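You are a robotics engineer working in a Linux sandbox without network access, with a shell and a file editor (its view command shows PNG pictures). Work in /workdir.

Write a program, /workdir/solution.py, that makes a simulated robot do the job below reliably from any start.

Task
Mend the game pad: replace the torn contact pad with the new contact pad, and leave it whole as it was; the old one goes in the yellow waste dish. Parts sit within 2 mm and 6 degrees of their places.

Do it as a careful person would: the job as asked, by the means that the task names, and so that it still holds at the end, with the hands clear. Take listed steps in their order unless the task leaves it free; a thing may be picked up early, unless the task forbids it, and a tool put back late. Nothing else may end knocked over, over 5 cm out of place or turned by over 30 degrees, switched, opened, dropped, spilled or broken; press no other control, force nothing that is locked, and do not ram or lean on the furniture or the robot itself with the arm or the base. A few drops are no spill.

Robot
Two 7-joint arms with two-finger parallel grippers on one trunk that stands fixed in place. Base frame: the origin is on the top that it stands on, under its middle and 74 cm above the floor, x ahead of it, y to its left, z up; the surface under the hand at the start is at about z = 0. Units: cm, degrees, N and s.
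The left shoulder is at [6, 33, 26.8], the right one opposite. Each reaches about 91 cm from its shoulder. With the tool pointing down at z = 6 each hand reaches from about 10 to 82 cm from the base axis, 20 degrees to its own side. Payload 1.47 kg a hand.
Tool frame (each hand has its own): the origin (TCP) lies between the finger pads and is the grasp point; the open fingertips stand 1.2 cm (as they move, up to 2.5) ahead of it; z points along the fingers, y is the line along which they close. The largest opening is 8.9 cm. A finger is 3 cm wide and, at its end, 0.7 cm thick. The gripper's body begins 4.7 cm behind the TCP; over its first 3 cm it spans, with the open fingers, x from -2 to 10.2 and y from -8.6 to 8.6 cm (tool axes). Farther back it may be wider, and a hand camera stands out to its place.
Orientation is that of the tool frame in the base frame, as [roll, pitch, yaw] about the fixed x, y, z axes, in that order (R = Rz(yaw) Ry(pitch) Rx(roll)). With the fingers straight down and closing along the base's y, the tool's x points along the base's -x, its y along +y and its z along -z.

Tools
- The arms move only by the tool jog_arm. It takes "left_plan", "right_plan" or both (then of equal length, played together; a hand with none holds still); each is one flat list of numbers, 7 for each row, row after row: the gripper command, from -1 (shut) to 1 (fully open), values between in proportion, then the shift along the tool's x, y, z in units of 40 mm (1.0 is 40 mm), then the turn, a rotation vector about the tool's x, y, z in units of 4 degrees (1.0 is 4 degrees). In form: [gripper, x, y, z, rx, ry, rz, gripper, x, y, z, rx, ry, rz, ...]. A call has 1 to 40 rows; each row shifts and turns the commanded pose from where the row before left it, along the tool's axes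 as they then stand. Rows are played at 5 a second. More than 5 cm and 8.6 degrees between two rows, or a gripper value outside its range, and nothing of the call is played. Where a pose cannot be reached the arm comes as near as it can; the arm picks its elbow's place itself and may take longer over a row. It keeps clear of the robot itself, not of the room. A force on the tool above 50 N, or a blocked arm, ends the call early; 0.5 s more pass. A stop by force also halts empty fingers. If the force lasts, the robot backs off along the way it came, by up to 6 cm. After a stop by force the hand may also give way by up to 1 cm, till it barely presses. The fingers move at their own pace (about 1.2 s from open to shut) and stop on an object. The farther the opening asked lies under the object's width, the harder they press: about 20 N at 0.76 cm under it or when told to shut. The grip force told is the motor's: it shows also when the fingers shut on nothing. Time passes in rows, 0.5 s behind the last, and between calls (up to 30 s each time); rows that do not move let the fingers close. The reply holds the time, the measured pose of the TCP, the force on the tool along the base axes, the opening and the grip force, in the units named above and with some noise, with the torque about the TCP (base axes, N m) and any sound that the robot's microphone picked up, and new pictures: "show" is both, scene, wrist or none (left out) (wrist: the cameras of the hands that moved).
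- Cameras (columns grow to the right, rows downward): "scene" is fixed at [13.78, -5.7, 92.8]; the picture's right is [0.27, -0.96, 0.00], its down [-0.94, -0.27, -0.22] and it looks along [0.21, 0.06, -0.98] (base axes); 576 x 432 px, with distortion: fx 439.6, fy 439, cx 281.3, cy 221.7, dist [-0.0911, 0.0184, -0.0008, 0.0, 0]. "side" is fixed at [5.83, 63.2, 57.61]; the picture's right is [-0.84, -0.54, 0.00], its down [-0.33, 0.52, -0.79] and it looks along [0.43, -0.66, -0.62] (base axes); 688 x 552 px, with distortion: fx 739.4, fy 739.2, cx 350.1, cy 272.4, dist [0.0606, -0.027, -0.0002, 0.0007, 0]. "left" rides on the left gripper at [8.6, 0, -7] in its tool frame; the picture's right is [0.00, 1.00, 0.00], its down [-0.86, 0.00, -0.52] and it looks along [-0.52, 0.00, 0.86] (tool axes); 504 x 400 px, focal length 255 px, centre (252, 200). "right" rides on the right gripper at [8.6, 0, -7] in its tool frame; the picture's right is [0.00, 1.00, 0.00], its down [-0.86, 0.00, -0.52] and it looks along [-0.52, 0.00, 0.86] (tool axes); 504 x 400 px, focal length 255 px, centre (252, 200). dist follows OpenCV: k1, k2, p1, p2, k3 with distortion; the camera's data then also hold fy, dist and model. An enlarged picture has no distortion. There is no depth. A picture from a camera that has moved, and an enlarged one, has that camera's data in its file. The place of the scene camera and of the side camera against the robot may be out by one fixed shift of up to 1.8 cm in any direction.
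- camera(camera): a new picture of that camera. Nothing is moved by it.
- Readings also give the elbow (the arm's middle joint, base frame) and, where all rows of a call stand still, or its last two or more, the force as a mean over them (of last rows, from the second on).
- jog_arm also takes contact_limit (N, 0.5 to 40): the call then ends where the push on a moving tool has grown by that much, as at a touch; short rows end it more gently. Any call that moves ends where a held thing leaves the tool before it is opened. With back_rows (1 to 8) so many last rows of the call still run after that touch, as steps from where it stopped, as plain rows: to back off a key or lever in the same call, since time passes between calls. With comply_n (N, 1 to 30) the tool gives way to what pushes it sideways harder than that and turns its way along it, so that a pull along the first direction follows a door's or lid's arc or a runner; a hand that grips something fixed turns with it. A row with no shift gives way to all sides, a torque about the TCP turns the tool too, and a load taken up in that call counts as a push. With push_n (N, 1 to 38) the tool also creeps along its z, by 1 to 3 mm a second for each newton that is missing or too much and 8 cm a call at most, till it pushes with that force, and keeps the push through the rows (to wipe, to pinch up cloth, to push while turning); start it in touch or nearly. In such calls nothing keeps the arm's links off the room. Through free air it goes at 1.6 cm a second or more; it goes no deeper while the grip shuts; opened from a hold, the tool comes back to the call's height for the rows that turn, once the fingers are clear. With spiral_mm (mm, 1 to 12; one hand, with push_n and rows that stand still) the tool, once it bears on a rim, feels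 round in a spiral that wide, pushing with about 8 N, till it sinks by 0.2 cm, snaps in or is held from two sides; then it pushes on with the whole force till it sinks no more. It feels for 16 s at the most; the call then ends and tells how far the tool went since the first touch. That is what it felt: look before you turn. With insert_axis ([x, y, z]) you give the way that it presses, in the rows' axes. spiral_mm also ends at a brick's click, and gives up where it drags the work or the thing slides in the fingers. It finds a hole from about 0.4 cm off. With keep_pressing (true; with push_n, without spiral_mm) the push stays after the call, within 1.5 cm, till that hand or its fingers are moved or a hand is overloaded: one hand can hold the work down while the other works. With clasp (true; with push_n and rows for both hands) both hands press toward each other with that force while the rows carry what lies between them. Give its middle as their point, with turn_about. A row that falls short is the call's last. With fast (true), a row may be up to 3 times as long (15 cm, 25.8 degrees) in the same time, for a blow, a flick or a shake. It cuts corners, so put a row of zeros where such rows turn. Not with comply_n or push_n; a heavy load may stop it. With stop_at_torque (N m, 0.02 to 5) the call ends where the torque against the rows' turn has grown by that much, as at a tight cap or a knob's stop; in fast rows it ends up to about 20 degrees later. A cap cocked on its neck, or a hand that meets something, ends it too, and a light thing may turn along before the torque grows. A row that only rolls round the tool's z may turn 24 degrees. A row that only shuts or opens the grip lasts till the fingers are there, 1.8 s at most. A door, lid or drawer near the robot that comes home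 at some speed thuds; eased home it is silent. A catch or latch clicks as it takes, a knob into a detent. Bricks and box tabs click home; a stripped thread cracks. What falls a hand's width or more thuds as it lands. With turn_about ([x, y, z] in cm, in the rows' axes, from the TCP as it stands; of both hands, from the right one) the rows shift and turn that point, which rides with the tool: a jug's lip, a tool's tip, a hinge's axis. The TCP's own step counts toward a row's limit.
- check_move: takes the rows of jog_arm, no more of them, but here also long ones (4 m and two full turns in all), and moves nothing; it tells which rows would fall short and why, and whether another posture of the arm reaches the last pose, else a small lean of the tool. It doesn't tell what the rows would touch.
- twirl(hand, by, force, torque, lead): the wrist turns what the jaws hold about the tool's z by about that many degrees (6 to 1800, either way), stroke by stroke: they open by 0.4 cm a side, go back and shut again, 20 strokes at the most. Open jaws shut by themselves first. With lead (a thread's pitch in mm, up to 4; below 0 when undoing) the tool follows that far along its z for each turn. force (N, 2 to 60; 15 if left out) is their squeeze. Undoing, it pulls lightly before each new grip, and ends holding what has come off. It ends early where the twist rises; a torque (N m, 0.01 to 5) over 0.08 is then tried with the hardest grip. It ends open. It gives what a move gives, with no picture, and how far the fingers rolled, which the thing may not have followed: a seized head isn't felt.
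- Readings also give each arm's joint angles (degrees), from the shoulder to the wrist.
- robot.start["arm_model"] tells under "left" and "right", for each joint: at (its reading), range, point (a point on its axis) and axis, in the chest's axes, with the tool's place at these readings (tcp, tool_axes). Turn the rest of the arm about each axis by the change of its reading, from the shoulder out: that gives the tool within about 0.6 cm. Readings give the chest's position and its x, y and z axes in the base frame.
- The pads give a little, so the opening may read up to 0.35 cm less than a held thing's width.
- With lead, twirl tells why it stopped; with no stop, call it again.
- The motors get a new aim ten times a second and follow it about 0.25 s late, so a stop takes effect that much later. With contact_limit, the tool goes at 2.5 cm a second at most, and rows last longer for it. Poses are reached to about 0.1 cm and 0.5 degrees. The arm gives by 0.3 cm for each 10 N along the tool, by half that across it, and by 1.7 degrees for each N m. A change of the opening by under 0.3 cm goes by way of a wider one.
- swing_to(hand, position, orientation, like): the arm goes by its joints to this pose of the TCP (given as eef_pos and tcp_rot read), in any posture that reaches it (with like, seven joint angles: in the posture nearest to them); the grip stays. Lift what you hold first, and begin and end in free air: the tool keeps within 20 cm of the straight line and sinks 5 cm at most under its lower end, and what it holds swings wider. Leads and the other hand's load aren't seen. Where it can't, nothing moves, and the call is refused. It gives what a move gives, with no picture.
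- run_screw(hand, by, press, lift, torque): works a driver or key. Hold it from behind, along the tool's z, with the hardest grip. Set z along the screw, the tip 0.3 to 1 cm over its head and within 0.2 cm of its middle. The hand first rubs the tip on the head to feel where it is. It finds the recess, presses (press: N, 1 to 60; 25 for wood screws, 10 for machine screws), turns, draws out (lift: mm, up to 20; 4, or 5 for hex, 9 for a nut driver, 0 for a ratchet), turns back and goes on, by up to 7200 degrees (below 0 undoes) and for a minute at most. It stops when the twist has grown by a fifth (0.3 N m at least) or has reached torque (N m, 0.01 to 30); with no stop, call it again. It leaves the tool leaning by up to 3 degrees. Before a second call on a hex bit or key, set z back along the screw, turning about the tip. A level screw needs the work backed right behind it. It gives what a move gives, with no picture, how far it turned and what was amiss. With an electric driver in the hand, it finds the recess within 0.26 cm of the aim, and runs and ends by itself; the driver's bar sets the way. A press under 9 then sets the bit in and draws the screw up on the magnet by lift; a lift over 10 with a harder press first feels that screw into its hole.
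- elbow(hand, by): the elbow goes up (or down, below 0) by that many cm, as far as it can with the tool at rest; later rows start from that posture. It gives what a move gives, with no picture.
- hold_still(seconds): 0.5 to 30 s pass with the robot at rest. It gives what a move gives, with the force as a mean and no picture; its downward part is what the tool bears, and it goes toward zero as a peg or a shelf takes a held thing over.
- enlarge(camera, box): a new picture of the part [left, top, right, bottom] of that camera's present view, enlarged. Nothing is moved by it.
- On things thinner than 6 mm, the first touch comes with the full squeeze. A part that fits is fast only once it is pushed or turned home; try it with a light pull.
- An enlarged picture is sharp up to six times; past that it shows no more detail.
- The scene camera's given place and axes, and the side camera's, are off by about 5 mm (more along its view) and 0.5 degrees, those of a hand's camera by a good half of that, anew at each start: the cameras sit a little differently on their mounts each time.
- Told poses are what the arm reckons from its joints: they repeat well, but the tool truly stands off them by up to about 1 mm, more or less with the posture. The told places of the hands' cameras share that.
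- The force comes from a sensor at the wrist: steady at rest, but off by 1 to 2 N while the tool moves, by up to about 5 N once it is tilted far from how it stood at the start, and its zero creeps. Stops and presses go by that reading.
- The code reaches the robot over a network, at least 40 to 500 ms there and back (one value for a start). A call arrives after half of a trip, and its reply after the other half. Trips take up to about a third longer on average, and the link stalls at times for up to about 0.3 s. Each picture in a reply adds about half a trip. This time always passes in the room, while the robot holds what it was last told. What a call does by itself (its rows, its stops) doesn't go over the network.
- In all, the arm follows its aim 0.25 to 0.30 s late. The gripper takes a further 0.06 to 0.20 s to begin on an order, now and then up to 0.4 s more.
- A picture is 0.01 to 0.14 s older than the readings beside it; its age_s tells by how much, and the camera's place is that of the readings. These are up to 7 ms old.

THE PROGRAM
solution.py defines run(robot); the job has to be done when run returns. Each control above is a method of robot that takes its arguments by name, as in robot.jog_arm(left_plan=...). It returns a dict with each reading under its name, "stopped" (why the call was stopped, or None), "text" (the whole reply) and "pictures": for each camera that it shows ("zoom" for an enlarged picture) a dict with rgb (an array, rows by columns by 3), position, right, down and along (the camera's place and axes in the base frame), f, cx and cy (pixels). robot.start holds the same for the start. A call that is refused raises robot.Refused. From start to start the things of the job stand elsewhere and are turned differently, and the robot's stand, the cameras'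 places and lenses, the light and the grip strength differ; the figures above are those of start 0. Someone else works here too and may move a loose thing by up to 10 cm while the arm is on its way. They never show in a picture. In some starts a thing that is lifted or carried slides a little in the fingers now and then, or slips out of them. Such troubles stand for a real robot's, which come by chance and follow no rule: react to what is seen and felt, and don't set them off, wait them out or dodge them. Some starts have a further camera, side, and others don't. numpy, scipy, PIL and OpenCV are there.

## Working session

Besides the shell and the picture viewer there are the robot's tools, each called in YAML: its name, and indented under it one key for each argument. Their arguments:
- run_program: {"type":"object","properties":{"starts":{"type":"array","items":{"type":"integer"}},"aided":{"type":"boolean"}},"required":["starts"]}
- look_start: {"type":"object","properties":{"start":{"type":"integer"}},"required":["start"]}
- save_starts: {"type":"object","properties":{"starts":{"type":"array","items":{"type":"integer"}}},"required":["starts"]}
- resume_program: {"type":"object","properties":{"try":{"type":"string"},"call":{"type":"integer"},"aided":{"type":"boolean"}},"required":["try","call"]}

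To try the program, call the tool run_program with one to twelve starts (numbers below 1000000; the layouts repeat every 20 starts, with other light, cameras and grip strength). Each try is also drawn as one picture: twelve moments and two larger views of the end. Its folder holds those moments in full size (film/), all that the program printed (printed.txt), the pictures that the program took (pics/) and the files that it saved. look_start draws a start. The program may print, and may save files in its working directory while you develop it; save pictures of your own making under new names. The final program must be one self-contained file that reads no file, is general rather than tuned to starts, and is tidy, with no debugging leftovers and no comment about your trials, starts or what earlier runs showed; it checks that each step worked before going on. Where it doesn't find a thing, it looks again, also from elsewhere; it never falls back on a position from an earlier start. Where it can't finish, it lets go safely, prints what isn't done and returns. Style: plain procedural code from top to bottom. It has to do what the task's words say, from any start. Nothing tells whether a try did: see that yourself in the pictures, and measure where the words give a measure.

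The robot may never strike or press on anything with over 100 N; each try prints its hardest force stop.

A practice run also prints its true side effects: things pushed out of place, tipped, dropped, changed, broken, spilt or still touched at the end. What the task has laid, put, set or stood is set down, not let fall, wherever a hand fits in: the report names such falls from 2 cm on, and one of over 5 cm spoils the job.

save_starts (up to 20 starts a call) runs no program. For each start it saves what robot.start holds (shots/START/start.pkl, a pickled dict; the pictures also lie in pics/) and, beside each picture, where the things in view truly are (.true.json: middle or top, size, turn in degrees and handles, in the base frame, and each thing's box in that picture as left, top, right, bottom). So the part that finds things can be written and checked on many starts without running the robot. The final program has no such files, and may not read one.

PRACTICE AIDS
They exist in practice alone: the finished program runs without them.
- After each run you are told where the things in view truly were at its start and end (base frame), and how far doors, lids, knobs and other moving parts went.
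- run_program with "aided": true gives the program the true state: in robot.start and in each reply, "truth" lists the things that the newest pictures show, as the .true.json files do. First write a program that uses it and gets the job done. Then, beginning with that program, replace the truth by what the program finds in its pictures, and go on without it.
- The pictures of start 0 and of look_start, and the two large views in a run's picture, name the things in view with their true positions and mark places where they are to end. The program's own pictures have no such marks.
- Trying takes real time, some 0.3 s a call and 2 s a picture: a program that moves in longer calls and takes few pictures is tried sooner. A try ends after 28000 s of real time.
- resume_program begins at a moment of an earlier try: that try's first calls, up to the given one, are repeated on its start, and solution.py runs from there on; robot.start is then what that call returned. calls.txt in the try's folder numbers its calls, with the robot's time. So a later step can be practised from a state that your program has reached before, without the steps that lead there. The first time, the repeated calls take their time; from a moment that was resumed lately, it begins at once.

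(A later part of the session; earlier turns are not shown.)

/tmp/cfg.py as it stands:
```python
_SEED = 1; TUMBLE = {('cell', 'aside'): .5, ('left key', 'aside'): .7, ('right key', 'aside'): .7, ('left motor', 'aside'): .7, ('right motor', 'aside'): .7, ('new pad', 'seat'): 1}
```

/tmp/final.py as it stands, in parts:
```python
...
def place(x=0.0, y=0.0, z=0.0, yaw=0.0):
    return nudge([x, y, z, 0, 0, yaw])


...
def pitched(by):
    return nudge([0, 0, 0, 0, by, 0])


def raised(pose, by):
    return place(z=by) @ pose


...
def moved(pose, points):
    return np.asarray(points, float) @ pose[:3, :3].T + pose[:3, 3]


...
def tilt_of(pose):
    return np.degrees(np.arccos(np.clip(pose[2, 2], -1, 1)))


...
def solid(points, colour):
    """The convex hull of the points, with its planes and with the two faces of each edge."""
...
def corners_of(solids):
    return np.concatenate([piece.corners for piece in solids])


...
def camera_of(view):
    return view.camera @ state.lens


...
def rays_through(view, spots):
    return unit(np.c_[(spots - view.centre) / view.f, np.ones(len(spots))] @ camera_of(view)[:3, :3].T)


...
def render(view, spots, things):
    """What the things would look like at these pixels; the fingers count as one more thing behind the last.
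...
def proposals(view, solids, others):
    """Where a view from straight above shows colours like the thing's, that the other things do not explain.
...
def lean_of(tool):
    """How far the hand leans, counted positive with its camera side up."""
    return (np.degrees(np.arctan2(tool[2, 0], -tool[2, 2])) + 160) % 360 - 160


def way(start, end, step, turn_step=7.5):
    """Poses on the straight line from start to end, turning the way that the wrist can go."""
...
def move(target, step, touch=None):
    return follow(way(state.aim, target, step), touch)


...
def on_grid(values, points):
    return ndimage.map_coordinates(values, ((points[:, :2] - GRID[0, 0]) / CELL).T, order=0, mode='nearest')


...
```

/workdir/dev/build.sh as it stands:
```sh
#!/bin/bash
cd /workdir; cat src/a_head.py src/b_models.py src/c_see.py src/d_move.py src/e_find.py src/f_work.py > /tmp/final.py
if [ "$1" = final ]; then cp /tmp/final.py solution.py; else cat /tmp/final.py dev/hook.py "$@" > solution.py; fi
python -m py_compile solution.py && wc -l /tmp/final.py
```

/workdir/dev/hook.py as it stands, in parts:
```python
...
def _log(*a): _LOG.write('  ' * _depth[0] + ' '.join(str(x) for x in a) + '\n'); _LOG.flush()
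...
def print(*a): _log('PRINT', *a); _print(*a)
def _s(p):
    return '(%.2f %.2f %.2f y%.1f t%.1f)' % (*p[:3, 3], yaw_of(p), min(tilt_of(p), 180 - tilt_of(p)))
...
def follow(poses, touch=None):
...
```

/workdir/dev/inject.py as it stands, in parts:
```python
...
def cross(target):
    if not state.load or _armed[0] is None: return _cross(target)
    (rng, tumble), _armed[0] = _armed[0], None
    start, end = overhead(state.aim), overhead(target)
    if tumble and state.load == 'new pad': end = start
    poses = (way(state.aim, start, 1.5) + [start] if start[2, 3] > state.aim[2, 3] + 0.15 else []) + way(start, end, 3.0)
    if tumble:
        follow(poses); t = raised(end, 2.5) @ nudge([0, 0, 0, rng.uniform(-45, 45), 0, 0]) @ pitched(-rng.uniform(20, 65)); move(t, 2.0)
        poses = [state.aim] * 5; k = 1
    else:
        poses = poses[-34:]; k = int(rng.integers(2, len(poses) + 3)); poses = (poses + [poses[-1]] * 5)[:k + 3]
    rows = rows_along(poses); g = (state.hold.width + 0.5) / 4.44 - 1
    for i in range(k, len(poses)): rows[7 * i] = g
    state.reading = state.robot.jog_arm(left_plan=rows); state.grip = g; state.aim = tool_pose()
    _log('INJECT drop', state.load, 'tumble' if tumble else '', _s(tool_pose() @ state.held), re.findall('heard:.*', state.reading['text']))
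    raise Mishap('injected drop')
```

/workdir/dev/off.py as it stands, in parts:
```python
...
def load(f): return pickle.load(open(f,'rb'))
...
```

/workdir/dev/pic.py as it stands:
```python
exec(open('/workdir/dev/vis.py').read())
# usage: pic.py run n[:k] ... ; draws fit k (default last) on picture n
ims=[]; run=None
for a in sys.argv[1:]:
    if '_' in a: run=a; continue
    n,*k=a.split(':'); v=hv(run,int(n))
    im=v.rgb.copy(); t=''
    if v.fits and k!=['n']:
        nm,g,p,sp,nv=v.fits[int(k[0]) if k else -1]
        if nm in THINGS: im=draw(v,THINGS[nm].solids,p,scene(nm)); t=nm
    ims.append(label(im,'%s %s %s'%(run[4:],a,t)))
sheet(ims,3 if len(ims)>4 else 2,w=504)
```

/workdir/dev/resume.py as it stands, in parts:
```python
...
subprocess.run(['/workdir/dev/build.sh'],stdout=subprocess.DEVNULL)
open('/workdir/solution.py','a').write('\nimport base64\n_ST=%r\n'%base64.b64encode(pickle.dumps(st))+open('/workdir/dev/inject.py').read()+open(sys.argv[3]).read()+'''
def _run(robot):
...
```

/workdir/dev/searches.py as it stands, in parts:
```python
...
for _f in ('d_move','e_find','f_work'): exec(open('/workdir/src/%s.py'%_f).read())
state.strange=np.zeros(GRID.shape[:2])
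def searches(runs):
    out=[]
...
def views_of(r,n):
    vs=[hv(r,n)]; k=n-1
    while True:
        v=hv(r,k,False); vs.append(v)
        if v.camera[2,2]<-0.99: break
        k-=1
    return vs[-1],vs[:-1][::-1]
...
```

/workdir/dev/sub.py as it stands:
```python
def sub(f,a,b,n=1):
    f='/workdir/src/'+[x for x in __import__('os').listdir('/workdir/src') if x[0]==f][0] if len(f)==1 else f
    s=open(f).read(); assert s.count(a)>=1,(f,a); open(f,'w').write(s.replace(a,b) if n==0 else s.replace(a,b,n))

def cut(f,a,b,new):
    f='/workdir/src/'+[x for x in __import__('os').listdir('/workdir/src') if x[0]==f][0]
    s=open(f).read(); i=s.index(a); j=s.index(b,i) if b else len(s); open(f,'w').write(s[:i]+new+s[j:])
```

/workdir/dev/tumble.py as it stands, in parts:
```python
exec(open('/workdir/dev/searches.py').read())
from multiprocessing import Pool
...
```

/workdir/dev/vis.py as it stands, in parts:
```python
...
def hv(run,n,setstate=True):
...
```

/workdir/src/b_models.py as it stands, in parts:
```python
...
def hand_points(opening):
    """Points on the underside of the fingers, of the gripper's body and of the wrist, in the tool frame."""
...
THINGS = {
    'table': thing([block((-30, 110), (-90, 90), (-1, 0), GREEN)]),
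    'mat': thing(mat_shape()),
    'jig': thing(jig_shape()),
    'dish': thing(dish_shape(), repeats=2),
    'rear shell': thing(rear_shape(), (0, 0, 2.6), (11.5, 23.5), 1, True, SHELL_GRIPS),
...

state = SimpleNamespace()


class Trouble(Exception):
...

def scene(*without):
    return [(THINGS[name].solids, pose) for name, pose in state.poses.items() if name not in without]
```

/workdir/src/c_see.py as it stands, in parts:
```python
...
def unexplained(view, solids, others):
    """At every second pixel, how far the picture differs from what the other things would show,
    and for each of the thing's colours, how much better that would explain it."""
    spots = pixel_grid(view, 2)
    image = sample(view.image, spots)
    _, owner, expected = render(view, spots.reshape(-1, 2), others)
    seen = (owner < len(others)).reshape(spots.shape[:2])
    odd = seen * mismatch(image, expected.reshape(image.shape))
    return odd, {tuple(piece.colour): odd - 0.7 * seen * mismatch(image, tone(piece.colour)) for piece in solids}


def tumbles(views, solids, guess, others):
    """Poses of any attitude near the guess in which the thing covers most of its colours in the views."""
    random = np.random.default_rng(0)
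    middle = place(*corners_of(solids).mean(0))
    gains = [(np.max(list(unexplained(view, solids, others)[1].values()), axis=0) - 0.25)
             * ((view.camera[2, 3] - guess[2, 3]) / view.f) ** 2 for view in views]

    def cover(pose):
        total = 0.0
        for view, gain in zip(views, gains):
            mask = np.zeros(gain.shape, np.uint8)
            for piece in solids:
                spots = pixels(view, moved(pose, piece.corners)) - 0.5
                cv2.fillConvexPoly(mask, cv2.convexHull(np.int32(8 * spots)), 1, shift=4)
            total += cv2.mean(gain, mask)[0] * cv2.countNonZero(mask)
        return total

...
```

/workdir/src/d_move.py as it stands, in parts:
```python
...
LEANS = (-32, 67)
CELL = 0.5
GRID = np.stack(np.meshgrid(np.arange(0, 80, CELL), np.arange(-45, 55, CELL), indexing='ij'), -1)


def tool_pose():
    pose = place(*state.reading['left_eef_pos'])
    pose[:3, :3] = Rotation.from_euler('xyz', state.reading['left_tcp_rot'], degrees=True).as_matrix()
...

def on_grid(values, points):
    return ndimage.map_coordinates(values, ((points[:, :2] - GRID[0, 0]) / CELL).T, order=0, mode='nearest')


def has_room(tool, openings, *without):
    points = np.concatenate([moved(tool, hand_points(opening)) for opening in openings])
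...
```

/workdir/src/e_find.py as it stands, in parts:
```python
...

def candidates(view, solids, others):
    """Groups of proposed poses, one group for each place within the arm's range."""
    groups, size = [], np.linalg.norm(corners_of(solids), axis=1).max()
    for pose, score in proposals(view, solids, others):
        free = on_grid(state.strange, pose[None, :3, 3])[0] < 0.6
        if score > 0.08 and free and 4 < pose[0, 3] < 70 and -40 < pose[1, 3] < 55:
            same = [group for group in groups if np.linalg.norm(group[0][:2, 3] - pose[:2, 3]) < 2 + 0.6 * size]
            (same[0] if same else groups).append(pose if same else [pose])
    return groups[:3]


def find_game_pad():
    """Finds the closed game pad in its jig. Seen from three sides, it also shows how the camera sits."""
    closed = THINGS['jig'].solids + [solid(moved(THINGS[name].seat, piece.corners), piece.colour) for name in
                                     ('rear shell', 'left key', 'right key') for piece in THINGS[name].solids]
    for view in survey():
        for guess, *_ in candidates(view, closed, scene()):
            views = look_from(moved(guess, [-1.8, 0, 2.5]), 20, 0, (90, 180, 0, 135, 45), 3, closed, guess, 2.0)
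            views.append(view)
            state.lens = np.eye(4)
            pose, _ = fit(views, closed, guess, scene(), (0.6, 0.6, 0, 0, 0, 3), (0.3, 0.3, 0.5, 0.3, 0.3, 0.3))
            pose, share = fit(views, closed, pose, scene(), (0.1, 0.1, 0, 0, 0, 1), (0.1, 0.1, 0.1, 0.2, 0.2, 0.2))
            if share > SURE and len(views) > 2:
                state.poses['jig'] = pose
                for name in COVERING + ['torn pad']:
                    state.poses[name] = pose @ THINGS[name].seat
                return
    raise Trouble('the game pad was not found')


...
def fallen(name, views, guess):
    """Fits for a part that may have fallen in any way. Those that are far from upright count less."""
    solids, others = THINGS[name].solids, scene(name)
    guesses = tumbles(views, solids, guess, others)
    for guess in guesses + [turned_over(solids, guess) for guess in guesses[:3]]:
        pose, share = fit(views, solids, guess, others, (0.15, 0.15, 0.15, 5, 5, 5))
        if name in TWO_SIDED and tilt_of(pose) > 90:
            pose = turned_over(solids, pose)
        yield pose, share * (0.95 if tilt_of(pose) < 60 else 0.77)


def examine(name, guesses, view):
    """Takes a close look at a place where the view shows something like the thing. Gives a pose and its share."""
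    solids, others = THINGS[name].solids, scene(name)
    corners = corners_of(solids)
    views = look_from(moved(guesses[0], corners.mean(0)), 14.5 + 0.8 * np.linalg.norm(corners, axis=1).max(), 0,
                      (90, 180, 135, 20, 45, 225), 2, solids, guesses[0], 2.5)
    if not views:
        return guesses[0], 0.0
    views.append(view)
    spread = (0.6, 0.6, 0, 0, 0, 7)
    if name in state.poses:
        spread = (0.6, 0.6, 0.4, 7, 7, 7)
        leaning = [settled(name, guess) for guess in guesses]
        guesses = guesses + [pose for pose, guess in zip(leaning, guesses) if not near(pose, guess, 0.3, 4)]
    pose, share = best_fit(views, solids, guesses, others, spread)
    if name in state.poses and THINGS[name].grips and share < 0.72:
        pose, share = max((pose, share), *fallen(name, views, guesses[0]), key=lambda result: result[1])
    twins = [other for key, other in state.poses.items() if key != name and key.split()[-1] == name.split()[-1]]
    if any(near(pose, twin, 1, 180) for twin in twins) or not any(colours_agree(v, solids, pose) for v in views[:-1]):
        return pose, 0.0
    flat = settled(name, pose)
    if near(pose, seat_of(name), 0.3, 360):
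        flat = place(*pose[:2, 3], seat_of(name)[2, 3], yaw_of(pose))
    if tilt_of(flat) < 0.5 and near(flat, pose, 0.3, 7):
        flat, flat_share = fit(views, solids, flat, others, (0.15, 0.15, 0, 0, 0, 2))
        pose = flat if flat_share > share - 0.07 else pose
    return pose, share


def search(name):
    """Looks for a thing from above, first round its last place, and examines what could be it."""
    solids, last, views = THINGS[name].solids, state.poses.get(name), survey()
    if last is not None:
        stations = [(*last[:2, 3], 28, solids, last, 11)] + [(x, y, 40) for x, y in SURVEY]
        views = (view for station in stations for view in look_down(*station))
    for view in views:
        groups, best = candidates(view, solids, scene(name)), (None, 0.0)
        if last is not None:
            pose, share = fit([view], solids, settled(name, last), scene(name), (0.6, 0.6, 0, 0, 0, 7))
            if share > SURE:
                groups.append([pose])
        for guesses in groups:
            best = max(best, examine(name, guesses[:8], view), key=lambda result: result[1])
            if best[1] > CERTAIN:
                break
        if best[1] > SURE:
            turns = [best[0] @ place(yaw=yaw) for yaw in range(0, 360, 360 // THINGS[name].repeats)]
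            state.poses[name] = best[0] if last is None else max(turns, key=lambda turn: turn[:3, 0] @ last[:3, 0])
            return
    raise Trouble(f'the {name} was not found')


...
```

run_program:
  starts: [40,42,43,44,46]
  aided: true

```text
start 40: the program ran to its end; ended at 545 s after 522 calls; force stops 0; side effects: none; picture: runs/032_start40/film.png
truly, at the start (base frame, cm): new contact pad middle [50.4, -9.7, 0.3], turned -86.0 degrees; game pad front shell middle [35.2, 6.0, 2.9], turned -90.0 degrees; shoulder key middle [39.1, 9.8, 3.1], turned -90.0 degrees; shoulder key middle [39.1, 2.2, 3.1], turned -90.0 degrees; game pad rear shell middle [35.2, 6.0, 3.7], turned -90.0 degrees; yellow waste dish top [30.5, -11.3, 0.4], turned 22.0 degrees; parts mat middle [37.2, 29.5, 0.6], turned -90.0 degrees; game pad leaflet middle [63.6, 6.0, 13.3], turned -90.0 degrees; waste dish middle [30.5, -11.3, 1.2], turned 22.0 degrees
truly, at the end (base frame, cm): new contact pad middle [50.4, -9.7, 0.3], turned -86.0 degrees; game pad board middle [37.0, 6.0, 3.1], turned -90.0 degrees; game pad front shell middle [35.2, 6.0, 2.9], turned -90.0 degrees; inner frame middle [37.0, 6.0, 3.4], turned -90.0 degrees; rumble motor middle [52.5, 40.4, 0.8], turned -96.0 degrees; rumble motor middle [52.3, -6.3, 0.8], turned 163.0 degrees; shoulder key middle [44.5, 41.0, 0.9], turned -85.0 degrees; shoulder key middle [44.5, -0.5, 0.9], turned -90.0 degrees; pouch cell middle [48.1, 6.1, 0.4], turned -90.0 degrees; game pad rear shell middle [46.7, 29.6, 1.5], turned -90.0 degrees; torn contact pad middle [37.0, 10.4, 2.5], turned -90.0 degrees; yellow waste dish top [30.5, -11.3, 0.4], turned 22.0 degrees; parts mat middle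 [37.2, 29.5, 0.6], turned -90.0 degrees; waste dish middle [30.5, -11.3, 1.2], turned 22.0 degrees
left key: injected drop; trying again
right key: injected drop; trying again
left motor: injected drop; trying again
left motor: the fingers met something; trying again
right motor: injected drop; trying again
right motor: the hand did not get there; trying again
right motor: it is not between the fingers; trying again
right motor: it is not between the fingers; trying again
Stopped: the right motor was not found. Not done: open the game pad; put the torn pad in the dish; fit the new pad and close the game pad

start 42: the program ran to its end; ended at 285 s after 266 calls; force stops 0; side effects: none; picture: runs/032_start42/film.png
truly, at the start (base frame, cm): new contact pad middle [38.5, 0.3, 0.3], turned 86.0 degrees; game pad front shell middle [25.2, 6.0, 2.9], turned -90.0 degrees; shoulder key middle [29.1, 9.8, 3.1], turned -90.0 degrees; shoulder key middle [29.1, 2.2, 3.1], turned -90.0 degrees; game pad rear shell middle [25.2, 6.0, 3.7], turned -90.0 degrees; yellow waste dish top [23.0, -10.9, 0.4], turned -161.0 degrees; game pad leaflet middle [53.6, 6.0, 13.3], turned -90.0 degrees; parts mat middle [27.2, 29.5, 0.6], turned -90.0 degrees; waste dish middle [23.0, -10.9, 1.2], turned -161.0 degrees
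truly, at the end (base frame, cm): new contact pad middle [38.5, 0.3, 0.3], turned 86.0 degrees; arrow key rubber middle [27.0, 1.6, 2.5], turned -90.0 degrees; game pad board middle [27.0, 6.0, 3.1], turned -90.0 degrees; game pad front shell middle [25.2, 6.0, 2.9], turned -90.0 degrees; inner frame middle [27.0, 6.0, 3.4], turned -90.0 degrees; rumble motor middle [43.3, 19.2, 0.8], turned 141.0 degrees; rumble motor middle [23.8, 0.7, 3.0], turned -90.0 degrees; shoulder key middle [34.4, 12.5, 0.9], turned 89.0 degrees; shoulder key middle [33.5, -5.0, 0.9], turned -90.0 degrees; pouch cell middle [38.0, 6.1, 0.4], turned -90.0 degrees; game pad rear shell middle [36.7, 29.6, 1.5], turned -90.0 degrees; torn contact pad middle [27.0, 10.4, 2.5], turned -90.0 degrees; yellow waste dish top [23.0, -10.9, 0.4], turned -161.0 degrees; parts mat middle [27.2, 29.5, 0.6], turned -90.0 degrees; waste dish middle [23.0, -10.9, 1.2], turned -161.0 degrees; game pad leaflet middle [53.7, 6.1, 13.3], turned -90.0 degrees
cell: injected drop; trying again
left key: injected drop; trying again
left key: the fingers met something; trying again
left motor: injected drop; trying again
Stopped: the left motor was not found. Not done: open the game pad; put the torn pad in the dish; fit the new pad and close the game pad

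start 43: the program ran to its end; ended at 155 s after 116 calls; force stops 0; side effects: none; picture: runs/032_start43/film.png
truly, at the start (base frame, cm): new contact pad middle [16.3, -5.3, 0.3], turned -12.0 degrees; game pad front shell middle [35.2, 11.0, 2.9], turned -90.0 degrees; shoulder key middle [39.1, 14.8, 3.1], turned -90.0 degrees; shoulder key middle [39.1, 7.2, 3.1], turned -90.0 degrees; game pad rear shell middle [35.2, 11.0, 3.7], turned -90.0 degrees; yellow waste dish top [31.4, -6.4, 0.4], turned -170.0 degrees; parts mat middle [37.2, 34.5, 0.6], turned -90.0 degrees; waste dish middle [31.4, -6.4, 1.2], turned -170.0 degrees; game pad leaflet middle [63.6, 11.0, 13.3], turned -90.0 degrees
truly, at the end (base frame, cm): new contact pad middle [16.3, -5.3, 0.3], turned -12.0 degrees; arrow key rubber middle [37.0, 6.6, 2.5], turned -90.0 degrees; game pad board middle [37.0, 11.0, 3.1], turned -90.0 degrees; game pad front shell middle [35.2, 11.0, 2.9], turned -90.0 degrees; inner frame middle [37.0, 11.0, 3.4], turned -90.0 degrees; rumble motor middle [33.8, 16.3, 3.0], turned -90.0 degrees; rumble motor middle [33.8, 5.7, 3.0], turned -90.0 degrees; shoulder key middle [39.1, 14.8, 3.1], turned -90.0 degrees; shoulder key middle [39.1, 7.2, 3.1], turned -90.0 degrees; pouch cell middle [47.8, 14.3, 1.3], turned -15.0 degrees; game pad rear shell middle [46.7, 34.6, 1.5], turned -90.0 degrees; torn contact pad middle [37.0, 15.4, 2.5], turned -90.0 degrees; yellow waste dish top [31.4, -6.4, 0.4], turned -170.0 degrees; waste dish middle [31.4, -6.4, 1.2], turned -170.0 degrees
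cell: injected drop; trying again
Stopped: the cell was not found. Not done: open the game pad; put the torn pad in the dish; fit the new pad and close the game pad

start 44: the program ran to its end; ended at 820 s after 634 calls; force stops 0; side effects: none; picture: runs/032_start44/film.png
truly, at the start (base frame, cm): new contact pad middle [38.5, -4.4, 0.3], turned -9.0 degrees; game pad front shell middle [25.2, 11.0, 2.9], turned -90.0 degrees; shoulder key middle [29.1, 14.8, 3.1], turned -90.0 degrees; shoulder key middle [29.1, 7.2, 3.1], turned -90.0 degrees; game pad rear shell middle [25.2, 11.0, 3.7], turned -90.0 degrees; yellow waste dish top [23.0, -6.1, 0.4], turned -2.0 degrees; game pad leaflet middle [53.6, 11.0, 13.3], turned -90.0 degrees; parts mat middle [27.2, 34.5, 0.6], turned -90.0 degrees; waste dish middle [23.0, -6.1, 1.2], turned -2.0 degrees
truly, at the end (base frame, cm): new contact pad middle [27.0, 15.4, 2.5], turned 0.0 degrees; game pad front shell middle [25.2, 11.0, 2.9], turned -90.0 degrees; shoulder key middle [29.1, 14.8, 3.1], turned -90.0 degrees; shoulder key middle [29.1, 7.2, 3.1], turned -90.0 degrees; game pad rear shell middle [25.2, 11.0, 3.7], turned -90.0 degrees; torn contact pad middle [23.1, -6.2, 0.7], turned -91.0 degrees; yellow waste dish top [23.0, -6.1, 0.4], turned -2.0 degrees; waste dish middle [23.0, -6.1, 1.2], turned -2.0 degrees; game pad leaflet middle [53.6, 11.0, 13.3], turned -90.0 degrees; parts mat middle [27.2, 34.5, 0.6], turned -90.0 degrees
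cell: injected drop; trying again
right key: injected drop; trying again
left motor: injected drop; trying again
right motor: injected drop; trying again
new pad: injected drop; trying again
The new contact pad is in, the game pad is closed and the torn pad lies in the dish.

start 46: the program ran to its end; ended at 396 s after 329 calls; force stops 0; side effects: none; picture: runs/032_start46/film.png
truly, at the start (base frame, cm): new contact pad middle [45.7, -14.5, 0.3], turned -103.0 degrees; game pad front shell middle [35.2, 6.0, 2.9], turned -90.0 degrees; shoulder key middle [39.1, 9.8, 3.1], turned -90.0 degrees; shoulder key middle [39.1, 2.2, 3.1], turned -90.0 degrees; game pad rear shell middle [35.2, 6.0, 3.7], turned -90.0 degrees; yellow waste dish top [34.8, -13.6, 0.4], turned 83.0 degrees; waste dish middle [34.8, -13.6, 1.2], turned 83.0 degrees; parts mat middle [37.2, 29.5, 0.6], turned -90.0 degrees; game pad leaflet middle [63.6, 6.0, 13.3], turned -90.0 degrees
truly, at the end (base frame, cm): new contact pad middle [45.7, -14.5, 0.3], turned -103.0 degrees; game pad board middle [37.0, 6.0, 3.1], turned -90.0 degrees; game pad front shell middle [35.2, 6.0, 2.9], turned -90.0 degrees; inner frame middle [37.0, 6.0, 3.4], turned -90.0 degrees; rumble motor middle [53.0, 21.6, 0.9], turned 159.0 degrees; rumble motor middle [33.8, 0.7, 3.0], turned -90.0 degrees; shoulder key middle [33.4, 37.7, 1.3], turned -85.0 degrees; shoulder key middle [44.6, -0.5, 0.9], turned -90.0 degrees; pouch cell middle [48.1, 6.0, 0.4], turned -89.0 degrees; game pad rear shell middle [46.7, 29.5, 1.5], turned -90.0 degrees; torn contact pad middle [37.0, 10.4, 2.5], turned -90.0 degrees; yellow waste dish top [34.8, -13.6, 0.4], turned 83.0 degrees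; parts mat middle [37.2, 29.5, 0.6], turned -90.0 degrees
left key: injected drop; trying again
right key: injected drop; trying again
left motor: injected drop; trying again
Stopped: the left motor was not found. Not done: open the game pad; put the torn pad in the dish; fit the new pad and close the game pad
```

```bash
cd /workdir; cat > dev/story.py <<'E'
import sys,glob,re,numpy as np
# one line per bring that had trouble: poses found by searches, picks and their results
P=lambda t:re.search(r'\((\S+) (\S+) (\S+) y(\S+) t(\S+)\)',t).groups()
for d in sorted(sum([glob.glob('/workdir/runs/%s*'%a) for a in sys.argv[1:]],[])):
    L=[l.strip() for l in open(d+'/log.txt')]; out=[]; print(d[14:],'OK' if any('new contact pad is in' in l for l in L) else 'FAILED'); O=np.zeros(2)
    for s in L:
        if ' closed share' in s: O=np.array(P(s)[:2],float)
        if s.startswith(('bring','END')):
            if any(o[0] in '!I' for o in out[1:]) or sum(o.startswith('P') for o in out)>1: print('  ',' '.join(out))
            out=[re.sub(r' t=.*',':',s[6:]).lower()]
        if s.startswith('INJECT'): out.append('INJ')
        if s.startswith('found'): p=P(s); out.append('[%s %.1f %.1f z%.1f T%s]'%(s.split()[1],float(p[0])-O[0],float(p[1])-O[1],float(p[2]),s.split()[-1]))
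        if s.startswith('grip'): out.append('P(%s)'%s[5:])
        if s.startswith('insert'): out.append('ins')
        if s.startswith('PRINT') and 'injected' not in s and 'new contact pad is in' not in s: out.append('!'+s.split(':')[-1 if 'Stopped' not in s and ':' in s else min(1,s.count(':'))].split(';')[0].replace('the fingers ','').replace('Not done','')[:45].strip())
        if 'POP' in s: out.append('pop')
        if 'Error' in s: out.append('!'+s)
E
cat >> dev/hook.py <<'E'
_search = search
def search(name):
    _search(name); _log('found v%03d' % _N[0], _s(state.poses[name]), '%.0f' % tilt_of(state.poses[name]))
_choose = choose_grip; _picking = [False]
def choose_grip(name, for_seat):
    g = _choose(name, for_seat)
    if g and _picking[0]: _log('grip c%.0f w%.1f l%.0f r%.0f h%.0f' % (g.cost, g.width, lean_of(g.tool), np.degrees(np.arcsin(g.tool[2, 1])), lean_of(g.hold)))
    return g
_pick = pick
def pick(*a):
    _picking[0] = True
    try: return _pick(*a)
    finally: _picking[0] = False
E
python dev/sum.py 032 | cut -c1-900
```

```text
032_start40 FAILED | INJECT drop left key tumble  | left key: injected drop; trying again | SEARCH left key t=109 j3=12 | slid left key aside v030 0.51 max 0.57 at 0.05 | SEARCH left key t=154 j3=47 | INJECT drop right key tumble  | right key: injected drop; trying again | SEARCH right key t=186 j3=44 | slid right key aside v042 0.54 max 0.55 at 0.05 | SEARCH right key t=229 j3=67 | INJECT drop left motor tumble  | left motor: injected drop; trying again | SEARCH left motor t=282 j3=28 | left motor: the fingers met something; trying again | SEARCH left motor t=309 j3=-63 | slid left motor aside v061 0.41 max 0.45 at 0.05 | SEARCH left motor t=350 j3=-108 | INJECT drop right motor tumble  | right motor: injected drop; trying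 again | SEARCH right motor t=381 j3=-88 | right motor: the hand did not get there; trying again | SEARCH right motor t=384 j3=-88 | low v076 right motor share 0.39  |
032_start42 FAILED | INJECT drop cell tumble  | cell: injected drop; trying again | SEARCH cell t=97 j3=-14 | INJECT drop left key tumble  | left key: injected drop; trying again | SEARCH left key t=150 j3=2 | left key: the fingers met something; trying again | SEARCH left key t=176 j3=1 | low v036 left key share 0.42  | INJECT drop left motor tumble  | left motor: injected drop; trying again | SEARCH left motor t=249 j3=-18 | Stopped: the left motor was not found. Not done: open the game pad; put the torn pad in the dish; fit the new pad  | END t=285 cpu=31
032_start43 FAILED | INJECT drop cell tumble  | cell: injected drop; trying again | SEARCH cell t=117 j3=4 | Stopped: the cell was not found. Not done: open the game pad; put the torn pad in the dish; fit the new pad and cl | END t=155 cpu=16
032_start44 OK | INJECT drop cell tumble  | cell: injected drop; trying again | SEARCH cell t=94 j3=52 | INJECT drop right key tumble  | right key: injected drop; trying again | SEARCH right key t=165 j3=70 | slid right key aside v040 0.14 max 0.29 at 0.45 | SEARCH right key t=210 j3=146 | slid right key aside v046 0.05 max 0.26 at 0.45 | SEARCH right key t=247 j3=144 | INJECT drop left motor tumble  | left motor: injected drop; trying again | SEARCH left motor t=282 j3=-10 | low v057 left motor share 0.39  | INJECT drop right motor tumble  | right motor: injected drop; trying again | SEARCH right motor t=338 j3=94 | low v067 right motor share 0.36  | low v085 torn pad share 0.46  | INJECT drop new pad tumble  | new pad: injected drop; trying again | SEARCH new pad t=485 j3=-1 | low v098 new pad share 0.44  | slid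 new pad seat v099 0.33 max 0.42 at 0.40 | SEARCH new pad t=540 j3=-30 | sl
032_start46 FAILED | INJECT drop left key tumble  | left key: injected drop; trying again | SEARCH left key t=114 j3=-27 | low v029 left key share 0.43  | slid left key aside v030 0.26 max 0.33 at 0.25 | SEARCH left key t=155 j3=-28 | INJECT drop right key tumble  | right key: injected drop; trying again | SEARCH right key t=188 j3=15 | slid right key aside v042 0.63 max 0.67 at 0.05 | SEARCH right key t=228 j3=-21 | slid right key aside v048 0.45 max 0.45 at 0.00 | SEARCH right key t=266 j3=23 | slid right key aside v059 0.31 max 0.36 at 0.05 | SEARCH right key t=326 j3=-7 | INJECT drop left motor tumble  | left motor: injected drop; trying again | SEARCH left motor t=364 j3=-42 | Stopped: the left motor was not found. Not done: open the game pad; put the torn pad in the dish; fit the new pad  | END t=396 cpu=51
```

```bash
cd /workdir; for s in 42 43 46 40; do echo == $s; tac runs/032_start$s/log.txt | awk '{print} /^  search/{exit}' | tac | grep "^ *fit\|unreach" | awk '{k=$2; if($1=="unreach"){u++; next}; for(i=1;i<=NF;i++) if($i=="share") v=$(i+1); if(v>m[k]){m[k]=v; l[k]=$0}; n[k]++} END{for(k in m) print n[k], substr(l[k],1,85); print u" unreach"}' | sort -k3; done
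```

```text
== 42
1 
1 
57 unreach
1     fit v048 left motor share 0.05 (41.56 16.10 -0.00 y0.9 t0.0) [-0.00 0.83 0.00 | -
1     fit v049 left motor share 0.03 (41.82 15.27 -0.00 y-0.2 t0.0) [0.26 0.00 0.00 | 0
1     fit v051 left motor share 0.12 (42.29 15.27 -0.00 y0.9 t0.0) [0.73 -0.00 -0.00 | 
== 43
1 
1 
27 unreach
1     fit v020 cell share 0.06 (46.33 13.31 -0.00 y-33.9 t0.0) [-0.75 0.01 0.00 | 0.0 0
1     fit v022 cell share 0.20 (47.02 12.92 -0.00 y-31.5 t0.0) [0.04 0.08 0.00 | 0.0 0.
1     fit v024 cell share 0.15 (46.40 13.39 -0.00 y-33.0 t0.0) [-0.74 0.11 0.00 | 0.0 0
== 46
1 
1 
1 
42 unreach
1     fit v068 left motor share 0.03 (51.06 16.78 -0.00 y0.1 t0.0) [0.04 -0.04 0.00 | 0
1     fit v070 left motor share 0.11 (51.97 16.82 -0.00 y0.7 t0.0) [0.95 -0.00 0.00 | 0
== 40
46 unreach
1     fit v088 right motor share 0.43 (52.13 -6.70 -0.00 y73.6 t0.0) [0.67 -0.11 0.00 |
13     fit v090 right motor share 0.43 (51.76 -7.12 -0.57 y72.5 t8.7) [0.08 0.05 -0.18 |
1     fit v091 right motor share 0.41 (51.43 -6.85 -0.00 y73.9 t0.0) [0.34 0.53 0.00 | 
1     fit v092 right motor share 0.42 (51.59 -6.37 -0.00 y74.4 t0.0) [0.84 0.50 0.00 | 
1     fit v093 right motor share 0.45 (51.88 -7.19 -0.00 y76.5 t0.0) [0.12 0.00 0.00 | 
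14     fit v095 right motor share 0.41 (51.86 -7.28 -0.30 y75.2 t7.7) [-0.29 0.18 -0.30 
1     fit v096 right motor share 0.34 (51.34 -6.24 -0.00 y76.9 t0.0) [0.91 0.78 0.00 | 
```

```bash
cd /workdir; tac runs/032_start42/log.txt | awk '{print} /^  search/{exit}' | tac | cut -c1-150 | uniq -c | head -24; grep -c . runs/032_start40/log.txt; grep -n "v090\|v089" runs/032_start40/log.txt | cut -c1-100; python dev/pic.py 032_start42 48:n 49:n 032_start43 20:n 032_start46 68:n 032_start40 89:n 90:n
```

```text
      1   search left motor t=249 j3=-18
      1     fit v047 left motor share 0.00 (41.56 15.27 -0.00 y0.1 t0.0) [0.00 0.00 0.00 | 0.0 -0.0 -0.0]  LOW
      1     fit v048 left motor share 0.05 (41.56 16.10 -0.00 y0.9 t0.0) [-0.00 0.83 0.00 | -0.0 -0.0 0.8]  LOW
      1     unreach left hand would fall short: row 7, 8, 9, 10 (row 7: the arm would meet the other arm; short by 4.6 cm and 3.0 
      1     unreach left hand would fall short: row 6, 7, 8, 9, 10 (row 6: the arm would meet the other arm; short by 0.9 cm and 2
      1     unreach left hand would fall short: row 6, 7, 8, 9, 10 (row 6: the arm would meet the other arm; short by 2.3 cm and 3
      1     unreach left hand would fall short: row 6, 7, 8, 9, 10 (row 6: the arm would meet the other arm; short by 1.1 cm and 2
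      1     unreach left hand would fall short: row 7, 8, 9, 10 (row 7: the arm would meet the other arm; short by 4.6 cm and 6.0 
      1     unreach left hand would fall short: row 6, 7, 8, 9, 10 (row 6: the arm would meet the other arm; short by 0.6 cm and 2
      1     unreach left hand would fall short: row 6, 7, 8, 9, 10 (row 6: the arm would meet the other arm; short by 1.4 cm and 1
      1     unreach left hand would fall short: row 5, 6, 7, 8, 9, 10 (row 5: the arm would meet the other arm; short by 1.1 cm an
      1     unreach left hand would fall short: row 6, 7, 8, 9, 10 (row 6: the arm would meet the other arm; short by 4.9 cm and 6
      1     unreach left hand would fall short: row 6, 7, 8, 9, 10 (row 6: the arm would meet the other arm; short by 5.2 cm and 9
      1     unreach left hand would fall short: row 6, 7, 8, 9, 10 (row 6: the arm would meet the other arm; short by 3.0 cm and 4
      1     unreach left hand would fall short: row 6, 7, 8, 9, 10 (row 6: the arm would meet the other arm; short by 2.9 cm and 9
      1     unreach left hand would fall short: row 7, 8, 9, 10 (row 7: the arm would meet the other arm; short by 3.7 cm and 3.0 
      1     unreach left hand would fall short: row 6, 7, 8, 9, 10 (row 6: the arm would meet the other arm; short by 3.9 cm and 9
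      1     unreach left hand would fall short: row 6, 7, 8, 9, 10 (row 6: the arm would meet the other arm; short by 2.3 cm and 3
      1     unreach left hand would fall short: row 6, 7, 8, 9, 10 (row 6: the arm would meet the other arm; short by 3.8 cm and 7
      1     unreach left hand would fall short: row 6, 7, 8, 9, 10 (row 6: the arm would meet the other arm; short by 3.1 cm and 4
      1     unreach left hand would fall short: row 6, 7, 8, 9, 10 (row 6: the arm would meet the other arm; short by 0.7 cm and 2
      1     fit v049 left motor share 0.03 (41.82 15.27 -0.00 y-0.2 t0.0) [0.26 0.00 0.00 | 0.0 -0.0 -0.3]  LOW
      1     unreach left hand would fall short: row 4, 5, 6, 7 (row 4: the arm would meet the robot's body; short by 3.7 cm and 4.
      1     unreach left hand would fall short: row 5, 6, 7, 8 (row 5: the arm would meet the robot's body; short by 2.7 cm and 10
543
465:    fit v090 right motor share 0.39 (51.80 -7.20 -0.38 y74.7 t6.4) [-0.24 0.29 -0.38 | 2.2 6.0 -
466:    fit v090 right motor share 0.43 (51.76 -7.12 -0.57 y72.5 t8.7) [0.08 0.05 -0.18 | 4.0 0.4 -1
467:    fit v090 right motor share 0.15 (55.41 -7.67 2.11 y96.2 t37.2) [-0.06 0.02 -0.04 | -3.6 -1.1
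468:    fit v090 right motor share 0.21 (54.82 -6.73 4.10 y72.6 t20.2) [-0.06 -0.16 -0.06 | -0.8 2.4
469:    fit v090 right motor share 0.23 (54.75 -7.38 3.50 y77.9 t16.4) [-0.08 0.20 0.20 | -2.9 2.9 -
470:    fit v090 right motor share 0.23 (55.15 -6.45 3.56 y87.4 t16.1) [0.05 0.02 -0.01 | -6.1 -2.9 
471:    fit v090 right motor share 0.22 (55.60 -6.73 1.26 y88.2 t40.2) [-0.11 0.09 -0.05 | 1.1 3.4 3
472:    fit v090 right motor share 0.17 (54.55 -6.64 3.40 y128.2 t31.2) [-0.01 -0.07 -0.00 | 1.5 2.7
473:    fit v090 right motor share 0.15 (55.26 -7.42 2.17 y18.5 t32.7) [0.06 -0.06 0.00 | 0.0 1.4 -1
474:    fit v090 right motor share 0.15 (55.05 -6.95 3.29 y15.9 t67.2) [-0.01 0.01 0.03 | 1.5 1.8 0.
475:    fit v090 right motor share 0.25 (54.39 -7.40 3.16 y-88.6 t22.5) [0.00 -0.31 0.08 | 11.5 2.2 
476:    fit v090 right motor share 0.17 (55.29 -6.90 2.57 y-108.7 t18.7) [-0.08 0.10 -0.04 | -2.2 -1
477:    fit v090 right motor share 0.24 (54.50 -7.64 2.11 y-99.7 t10.4) [0.04 -0.14 -0.13 | 6.2 -2.3
```

View /workdir/pics/m.png

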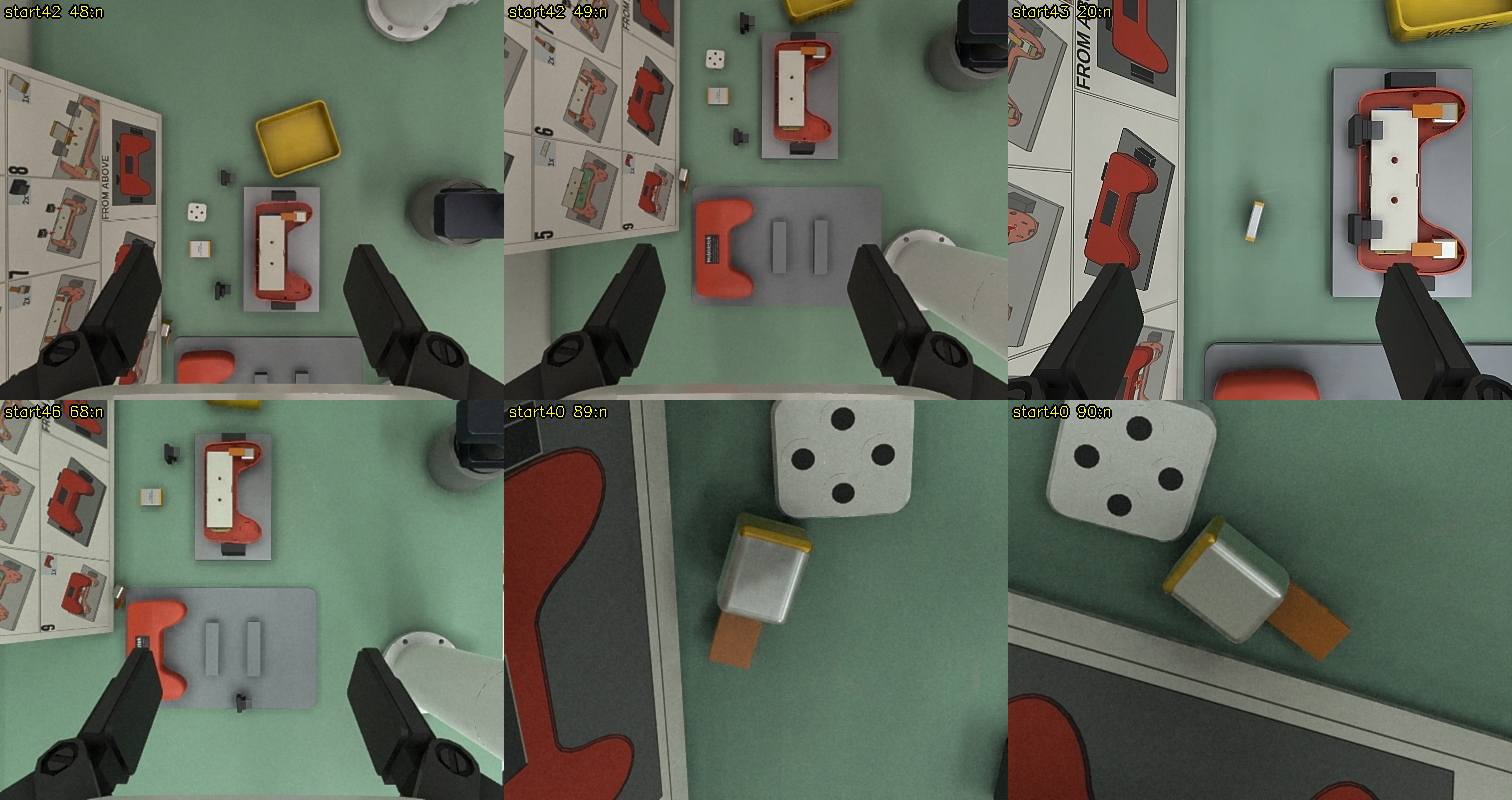

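```bash
cd /workdir; awk '/bring left key aside/,/bring right key/' runs/032_start42/log.txt | grep -v "share 0.[0-3]" | cut -c1-100 | tail -22; python dev/pic.py 032_start42 29 33 34 35
```

```text
    fit v034 left key share 0.53 (43.27 5.56 0.07 y-3.0 t36.8) [0.09 -0.02 0.20 | 6.1 0.8 -8.0]  
    fit v034 left key share 0.42 (42.14 6.33 1.59 y89.7 t52.5) [0.06 -0.04 -0.02 | 1.1 -1.5 -5.2]  L
    fit v034 left key share 0.42 (43.17 5.53 -0.09 y8.1 t26.9) [0.07 0.05 0.00 | 4.4 2.9 -0.2]  LOW
    fit v034 left key share 0.53 (43.34 6.66 0.00 y28.8 t62.7) [0.12 -0.04 0.01 | 4.6 -6.9 3.3]  
    fit v034 left key share 0.61 (42.47 5.98 -0.06 y6.9 t1.3) [-0.07 0.03 -0.02 | 2.1 1.7 0.5]  
    fit v034 left key share 0.71 (42.38 5.92 1.56 y-172.0 t17.2) [-0.00 -0.01 -0.07 | 9.1 -1.6 3.8] 
    fit v034 left key share 0.55 (42.49 6.07 0.99 y-179.0 t41.0) [0.16 -0.04 -0.10 | 0.0 -0.2 -2.7] 
    fit v034 left key share 0.62 (42.43 5.94 -0.00 y6.9 t0.0) [-0.05 -0.03 0.00 | -0.0 0.0 -0.4]  
  pick left key False t=186 j3=3
    move t=196 touch 4 ok off -0.07 -0.08 0.05 F [-0.9, -0.4, 1.0] o 3.73  
    fit v035 left key share 0.80 (42.43 6.00 -0.00 y6.3 t0.0) [0.01 0.05 0.00 | -0.0 0.0 -0.5]  
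    fit v036 left key share 0.42 (42.44 5.94 -0.01 y7.5 t0.1) [0.00 0.05 -0.00 | -0.0 0.0 0.4]  LOW
    -> False o=2.39 g=27 F=[0.1, 0.7, 0.4] tool (42.26 5.90 3.05 y7.1 t0.3)
  lay_aside t=199 j3=1
    carry (34.50 12.50 -0.00 y0.1 t0.0) t=199 j3=1
      kept_in_hand t=201 j3=2
        like v037 0.82 max 0.82 at 0.00
        -> True
      -> True
    move t=205 touch 3 STOP off -0.04 0.01 0.60 F [0.2, 0.6, 0.5] o 2.39  
  fit v038 left key share 0.80 (34.33 12.51 -0.00 y-1.0 t0.0) [-0.17 0.01 -0.00 | -0.0 -0.0 -1.2]  
bring right key aside t=210 j3=2
```

View /workdir/pics/m.png

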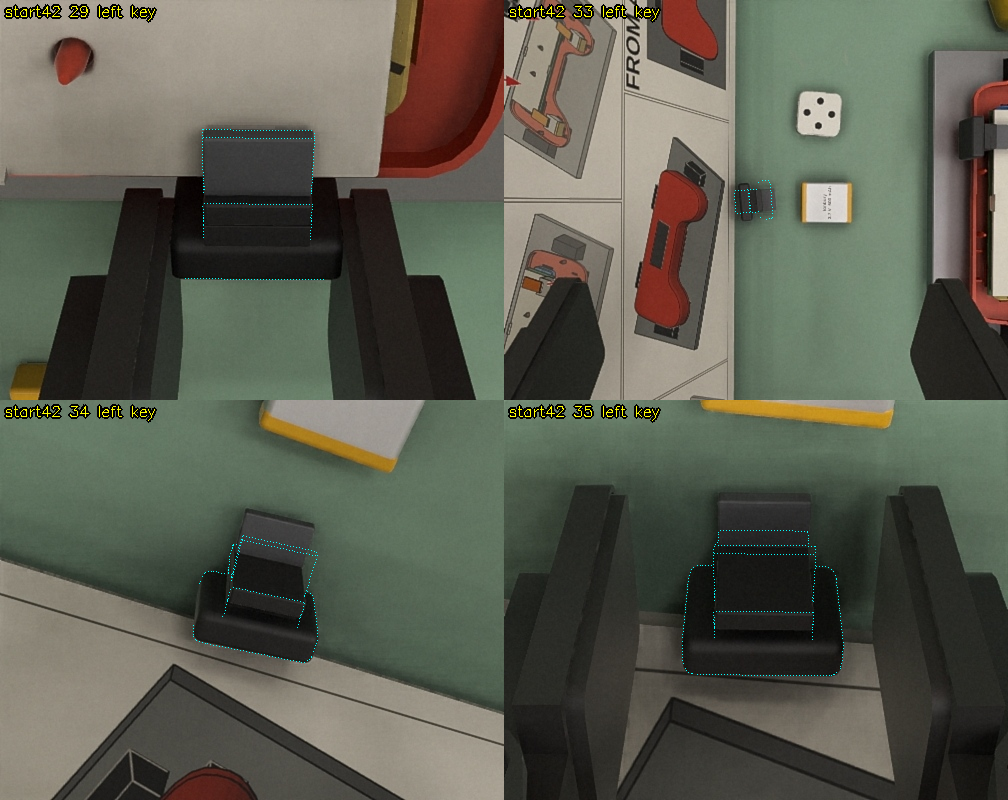

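```bash
cd /workdir; python - <<'E'
exec(open('dev/sub.py').read())
sub('d', """CELL = 0.5
GRID = np.stack(np.meshgrid(np.arange(0, 80, CELL), np.arange(-45, 55, CELL), indexing='ij'), -1)
""", "")
sub('d', """def on_grid(values, points):
    return ndimage.map_coordinates(values, ((points[:, :2] - GRID[0, 0]) / CELL).T, order=0, mode='nearest')


""", "")
sub('b', "\nstate = SimpleNamespace()\n", """
CELL = 0.5
GRID = np.stack(np.meshgrid(np.arange(0, 80, CELL), np.arange(-45, 55, CELL), indexing='ij'), -1)

state = SimpleNamespace()
""")
sub('b', "def scene(", """def on_grid(values, points):
    return ndimage.map_coordinates(values, ((points[:, :2] - GRID[0, 0]) / CELL).T, order=0, mode='nearest')


def scene(""")
sub('c', """    _, owner, expected = render(view, spots.reshape(-1, 2), others)
    seen = (owner < len(others)).reshape(spots.shape[:2])
""", """    depth, owner, expected = render(view, spots.reshape(-1, 2), others)
    points = camera_of(view)[:3, 3] + depth[:, None] * rays_through(view, spots.reshape(-1, 2))
    strange = (owner == 0) & (on_grid(ndimage.maximum_filter(state.strange, 3), points) > 0)
    seen = ((owner >= 0) & (owner < len(others)) & ~strange).reshape(spots.shape[:2])
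""")
sub('c', "axis=0) - 0.25)\n             * (", "axis=0) - 0.2)\n             * (")
sub('c', "        total = 0.0\n", "        total = -max(np.linalg.norm((pose @ middle - guess @ middle)[:3, 3]) - 1.8, 0)\n")
cut('e', 'def candidates(', 'def find_game_pad', '''def candidates(view, solids, others, scales=(1,)):
    """Groups of proposed poses, one group for each place within the arm's range.
    A thing that stands on its edge is met by a smaller likeness of it."""
    groups, size = [], np.linalg.norm(corners_of(solids), axis=1).max()
    for scale in scales:
        room = len(groups) + 3
        for pose, score in proposals(view, [solid(p.corners * [scale, scale, 1], p.colour) for p in solids], others):
            same = [group for group in groups if np.linalg.norm(group[0][:2, 3] - pose[:2, 3]) < 2 + 0.6 * size]
            within = np.linalg.norm(pose[:2, 3]) > 10 and 4 < pose[0, 3] < 70 and -40 < pose[1, 3] < 55
            if score > 0.08 and within and on_grid(state.strange, pose[None, :3, 3])[0] < 1.5:
                if same:
                    same[0].append(pose)
                elif len(groups) < room:
                    groups.append([pose])
    return groups


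''')
sub('e', "candidates(view, solids, scene(name)), (None, 0.0)", "candidates(view, solids, scene(name), scales), (None, 0.0)")
sub('e', "    if last is not None:\n        stations", "    scales = (1, 0.45) if last is not None and THINGS[name].grips else (1,)\n    if last is not None:\n        stations")
sub('e', "THINGS[name].grips and share < 0.72", "THINGS[name].grips and share < 0.8")
sub('e', '''    """Fits for a part that may have fallen in any way. Those that are far from upright count less."""''', '''    """Fits for a part that may have fallen in any way. A flat part has fewer edges to confirm
    on its underside, so such a fit counts less."""''')
sub('e', "        yield pose, share * (0.95 if tilt_of(pose) < 60 else 0.77)", "        yield pose, share * (0.77 if tilt_of(pose) > 110 and corners_of(solids)[:, 2].max() < 1 else 0.95)")
sub('dev/inject.py', "        follow(poses); t = raised(end, 2.5)", "        follow(poses); t = place(-2 * (end[0, 3] > state.poses['jig'][0, 3] + 9)) @ raised(end, 1.0)")
sub('dev/inject.py', "pitched(-rng.uniform(20, 65)); move(t, 2.0)", "pitched(-rng.uniform(20, 65)); t = raised(t, max(0, 4.6 - moved(t, hand_points(4))[:, 2].min())); move(t, 2.0); follow([t] * 2)")
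sub('dev/searches.py', "state.strange=np.zeros(GRID.shape[:2])", "state.strange=np.zeros(GRID.shape[:2])\ndef strange_of(r): state.strange=pickle.load(open('/workdir/runs/%s/end.pkl'%r,'rb'))['strange']")
E
cat > /tmp/c.py <<'E'
exec(open('/workdir/dev/searches.py').read())
for r,n,name in (('032_start42',48,'left motor'),('032_start42',49,'left motor'),('032_start43',20,'cell'),('032_start46',68,'left motor'),('032_start40',88,'right motor')):
    v=hv(r,n); strange_of(r); t=time.time(); print(r,n,[(g[0][:3,3].round(1).tolist(),len(g)) for g in candidates(v,THINGS[name].solids,scene(name),(1,.45))],'%.1f'%(time.time()-t))
for r,n,name in (('032_start40',90,'right motor'),('032_start42',34,'left key')):
    top,vs=views_of(r,n); strange_of(r)
    print(sorted([(round(float(s),2),round(tilt_of(p))) for p,s in fallen(name,vs+[top],vs[-1].fits[0][1])])[::-1][:6])
E
python /tmp/c.py; dev/build.sh dev/inject.py /tmp/cfg.py
```

```text
032_start42 48 [([43.0, 18.7, -0.0], 12), ([39.1, 4.9, 0.8], 2), ([21.2, 12.4, 2.2], 2), ([28.2, -1.5, 0.9], 1)] 1.9
032_start42 49 [([43.0, 18.4, -0.0], 12)] 1.8
032_start43 20 [([48.0, 14.3, -0.0], 10)] 1.6
032_start46 68 [([10.7, 30.0, -0.0], 20), ([6.1, 27.5, -0.0], 9), ([52.4, 21.0, -0.0], 4), ([31.3, 10.9, 2.6], 2), ([48.8, 5.6, 0.8], 4), ([48.5, 27.7, 2.5], 1)] 1.7
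032_start40 88 [([52.1, -7.0, -0.0], 8), ([46.9, 5.1, 0.8], 2)] 1.7
[(0.6, 157), (0.57, 162), (0.42, 162), (0.42, 146), (0.38, 15), (0.37, 13)]
[(0.72, 174), (0.54, 21), (0.5, 160), (0.49, 177), (0.45, 160), (0.45, 73)]
1292 /tmp/final.py
```

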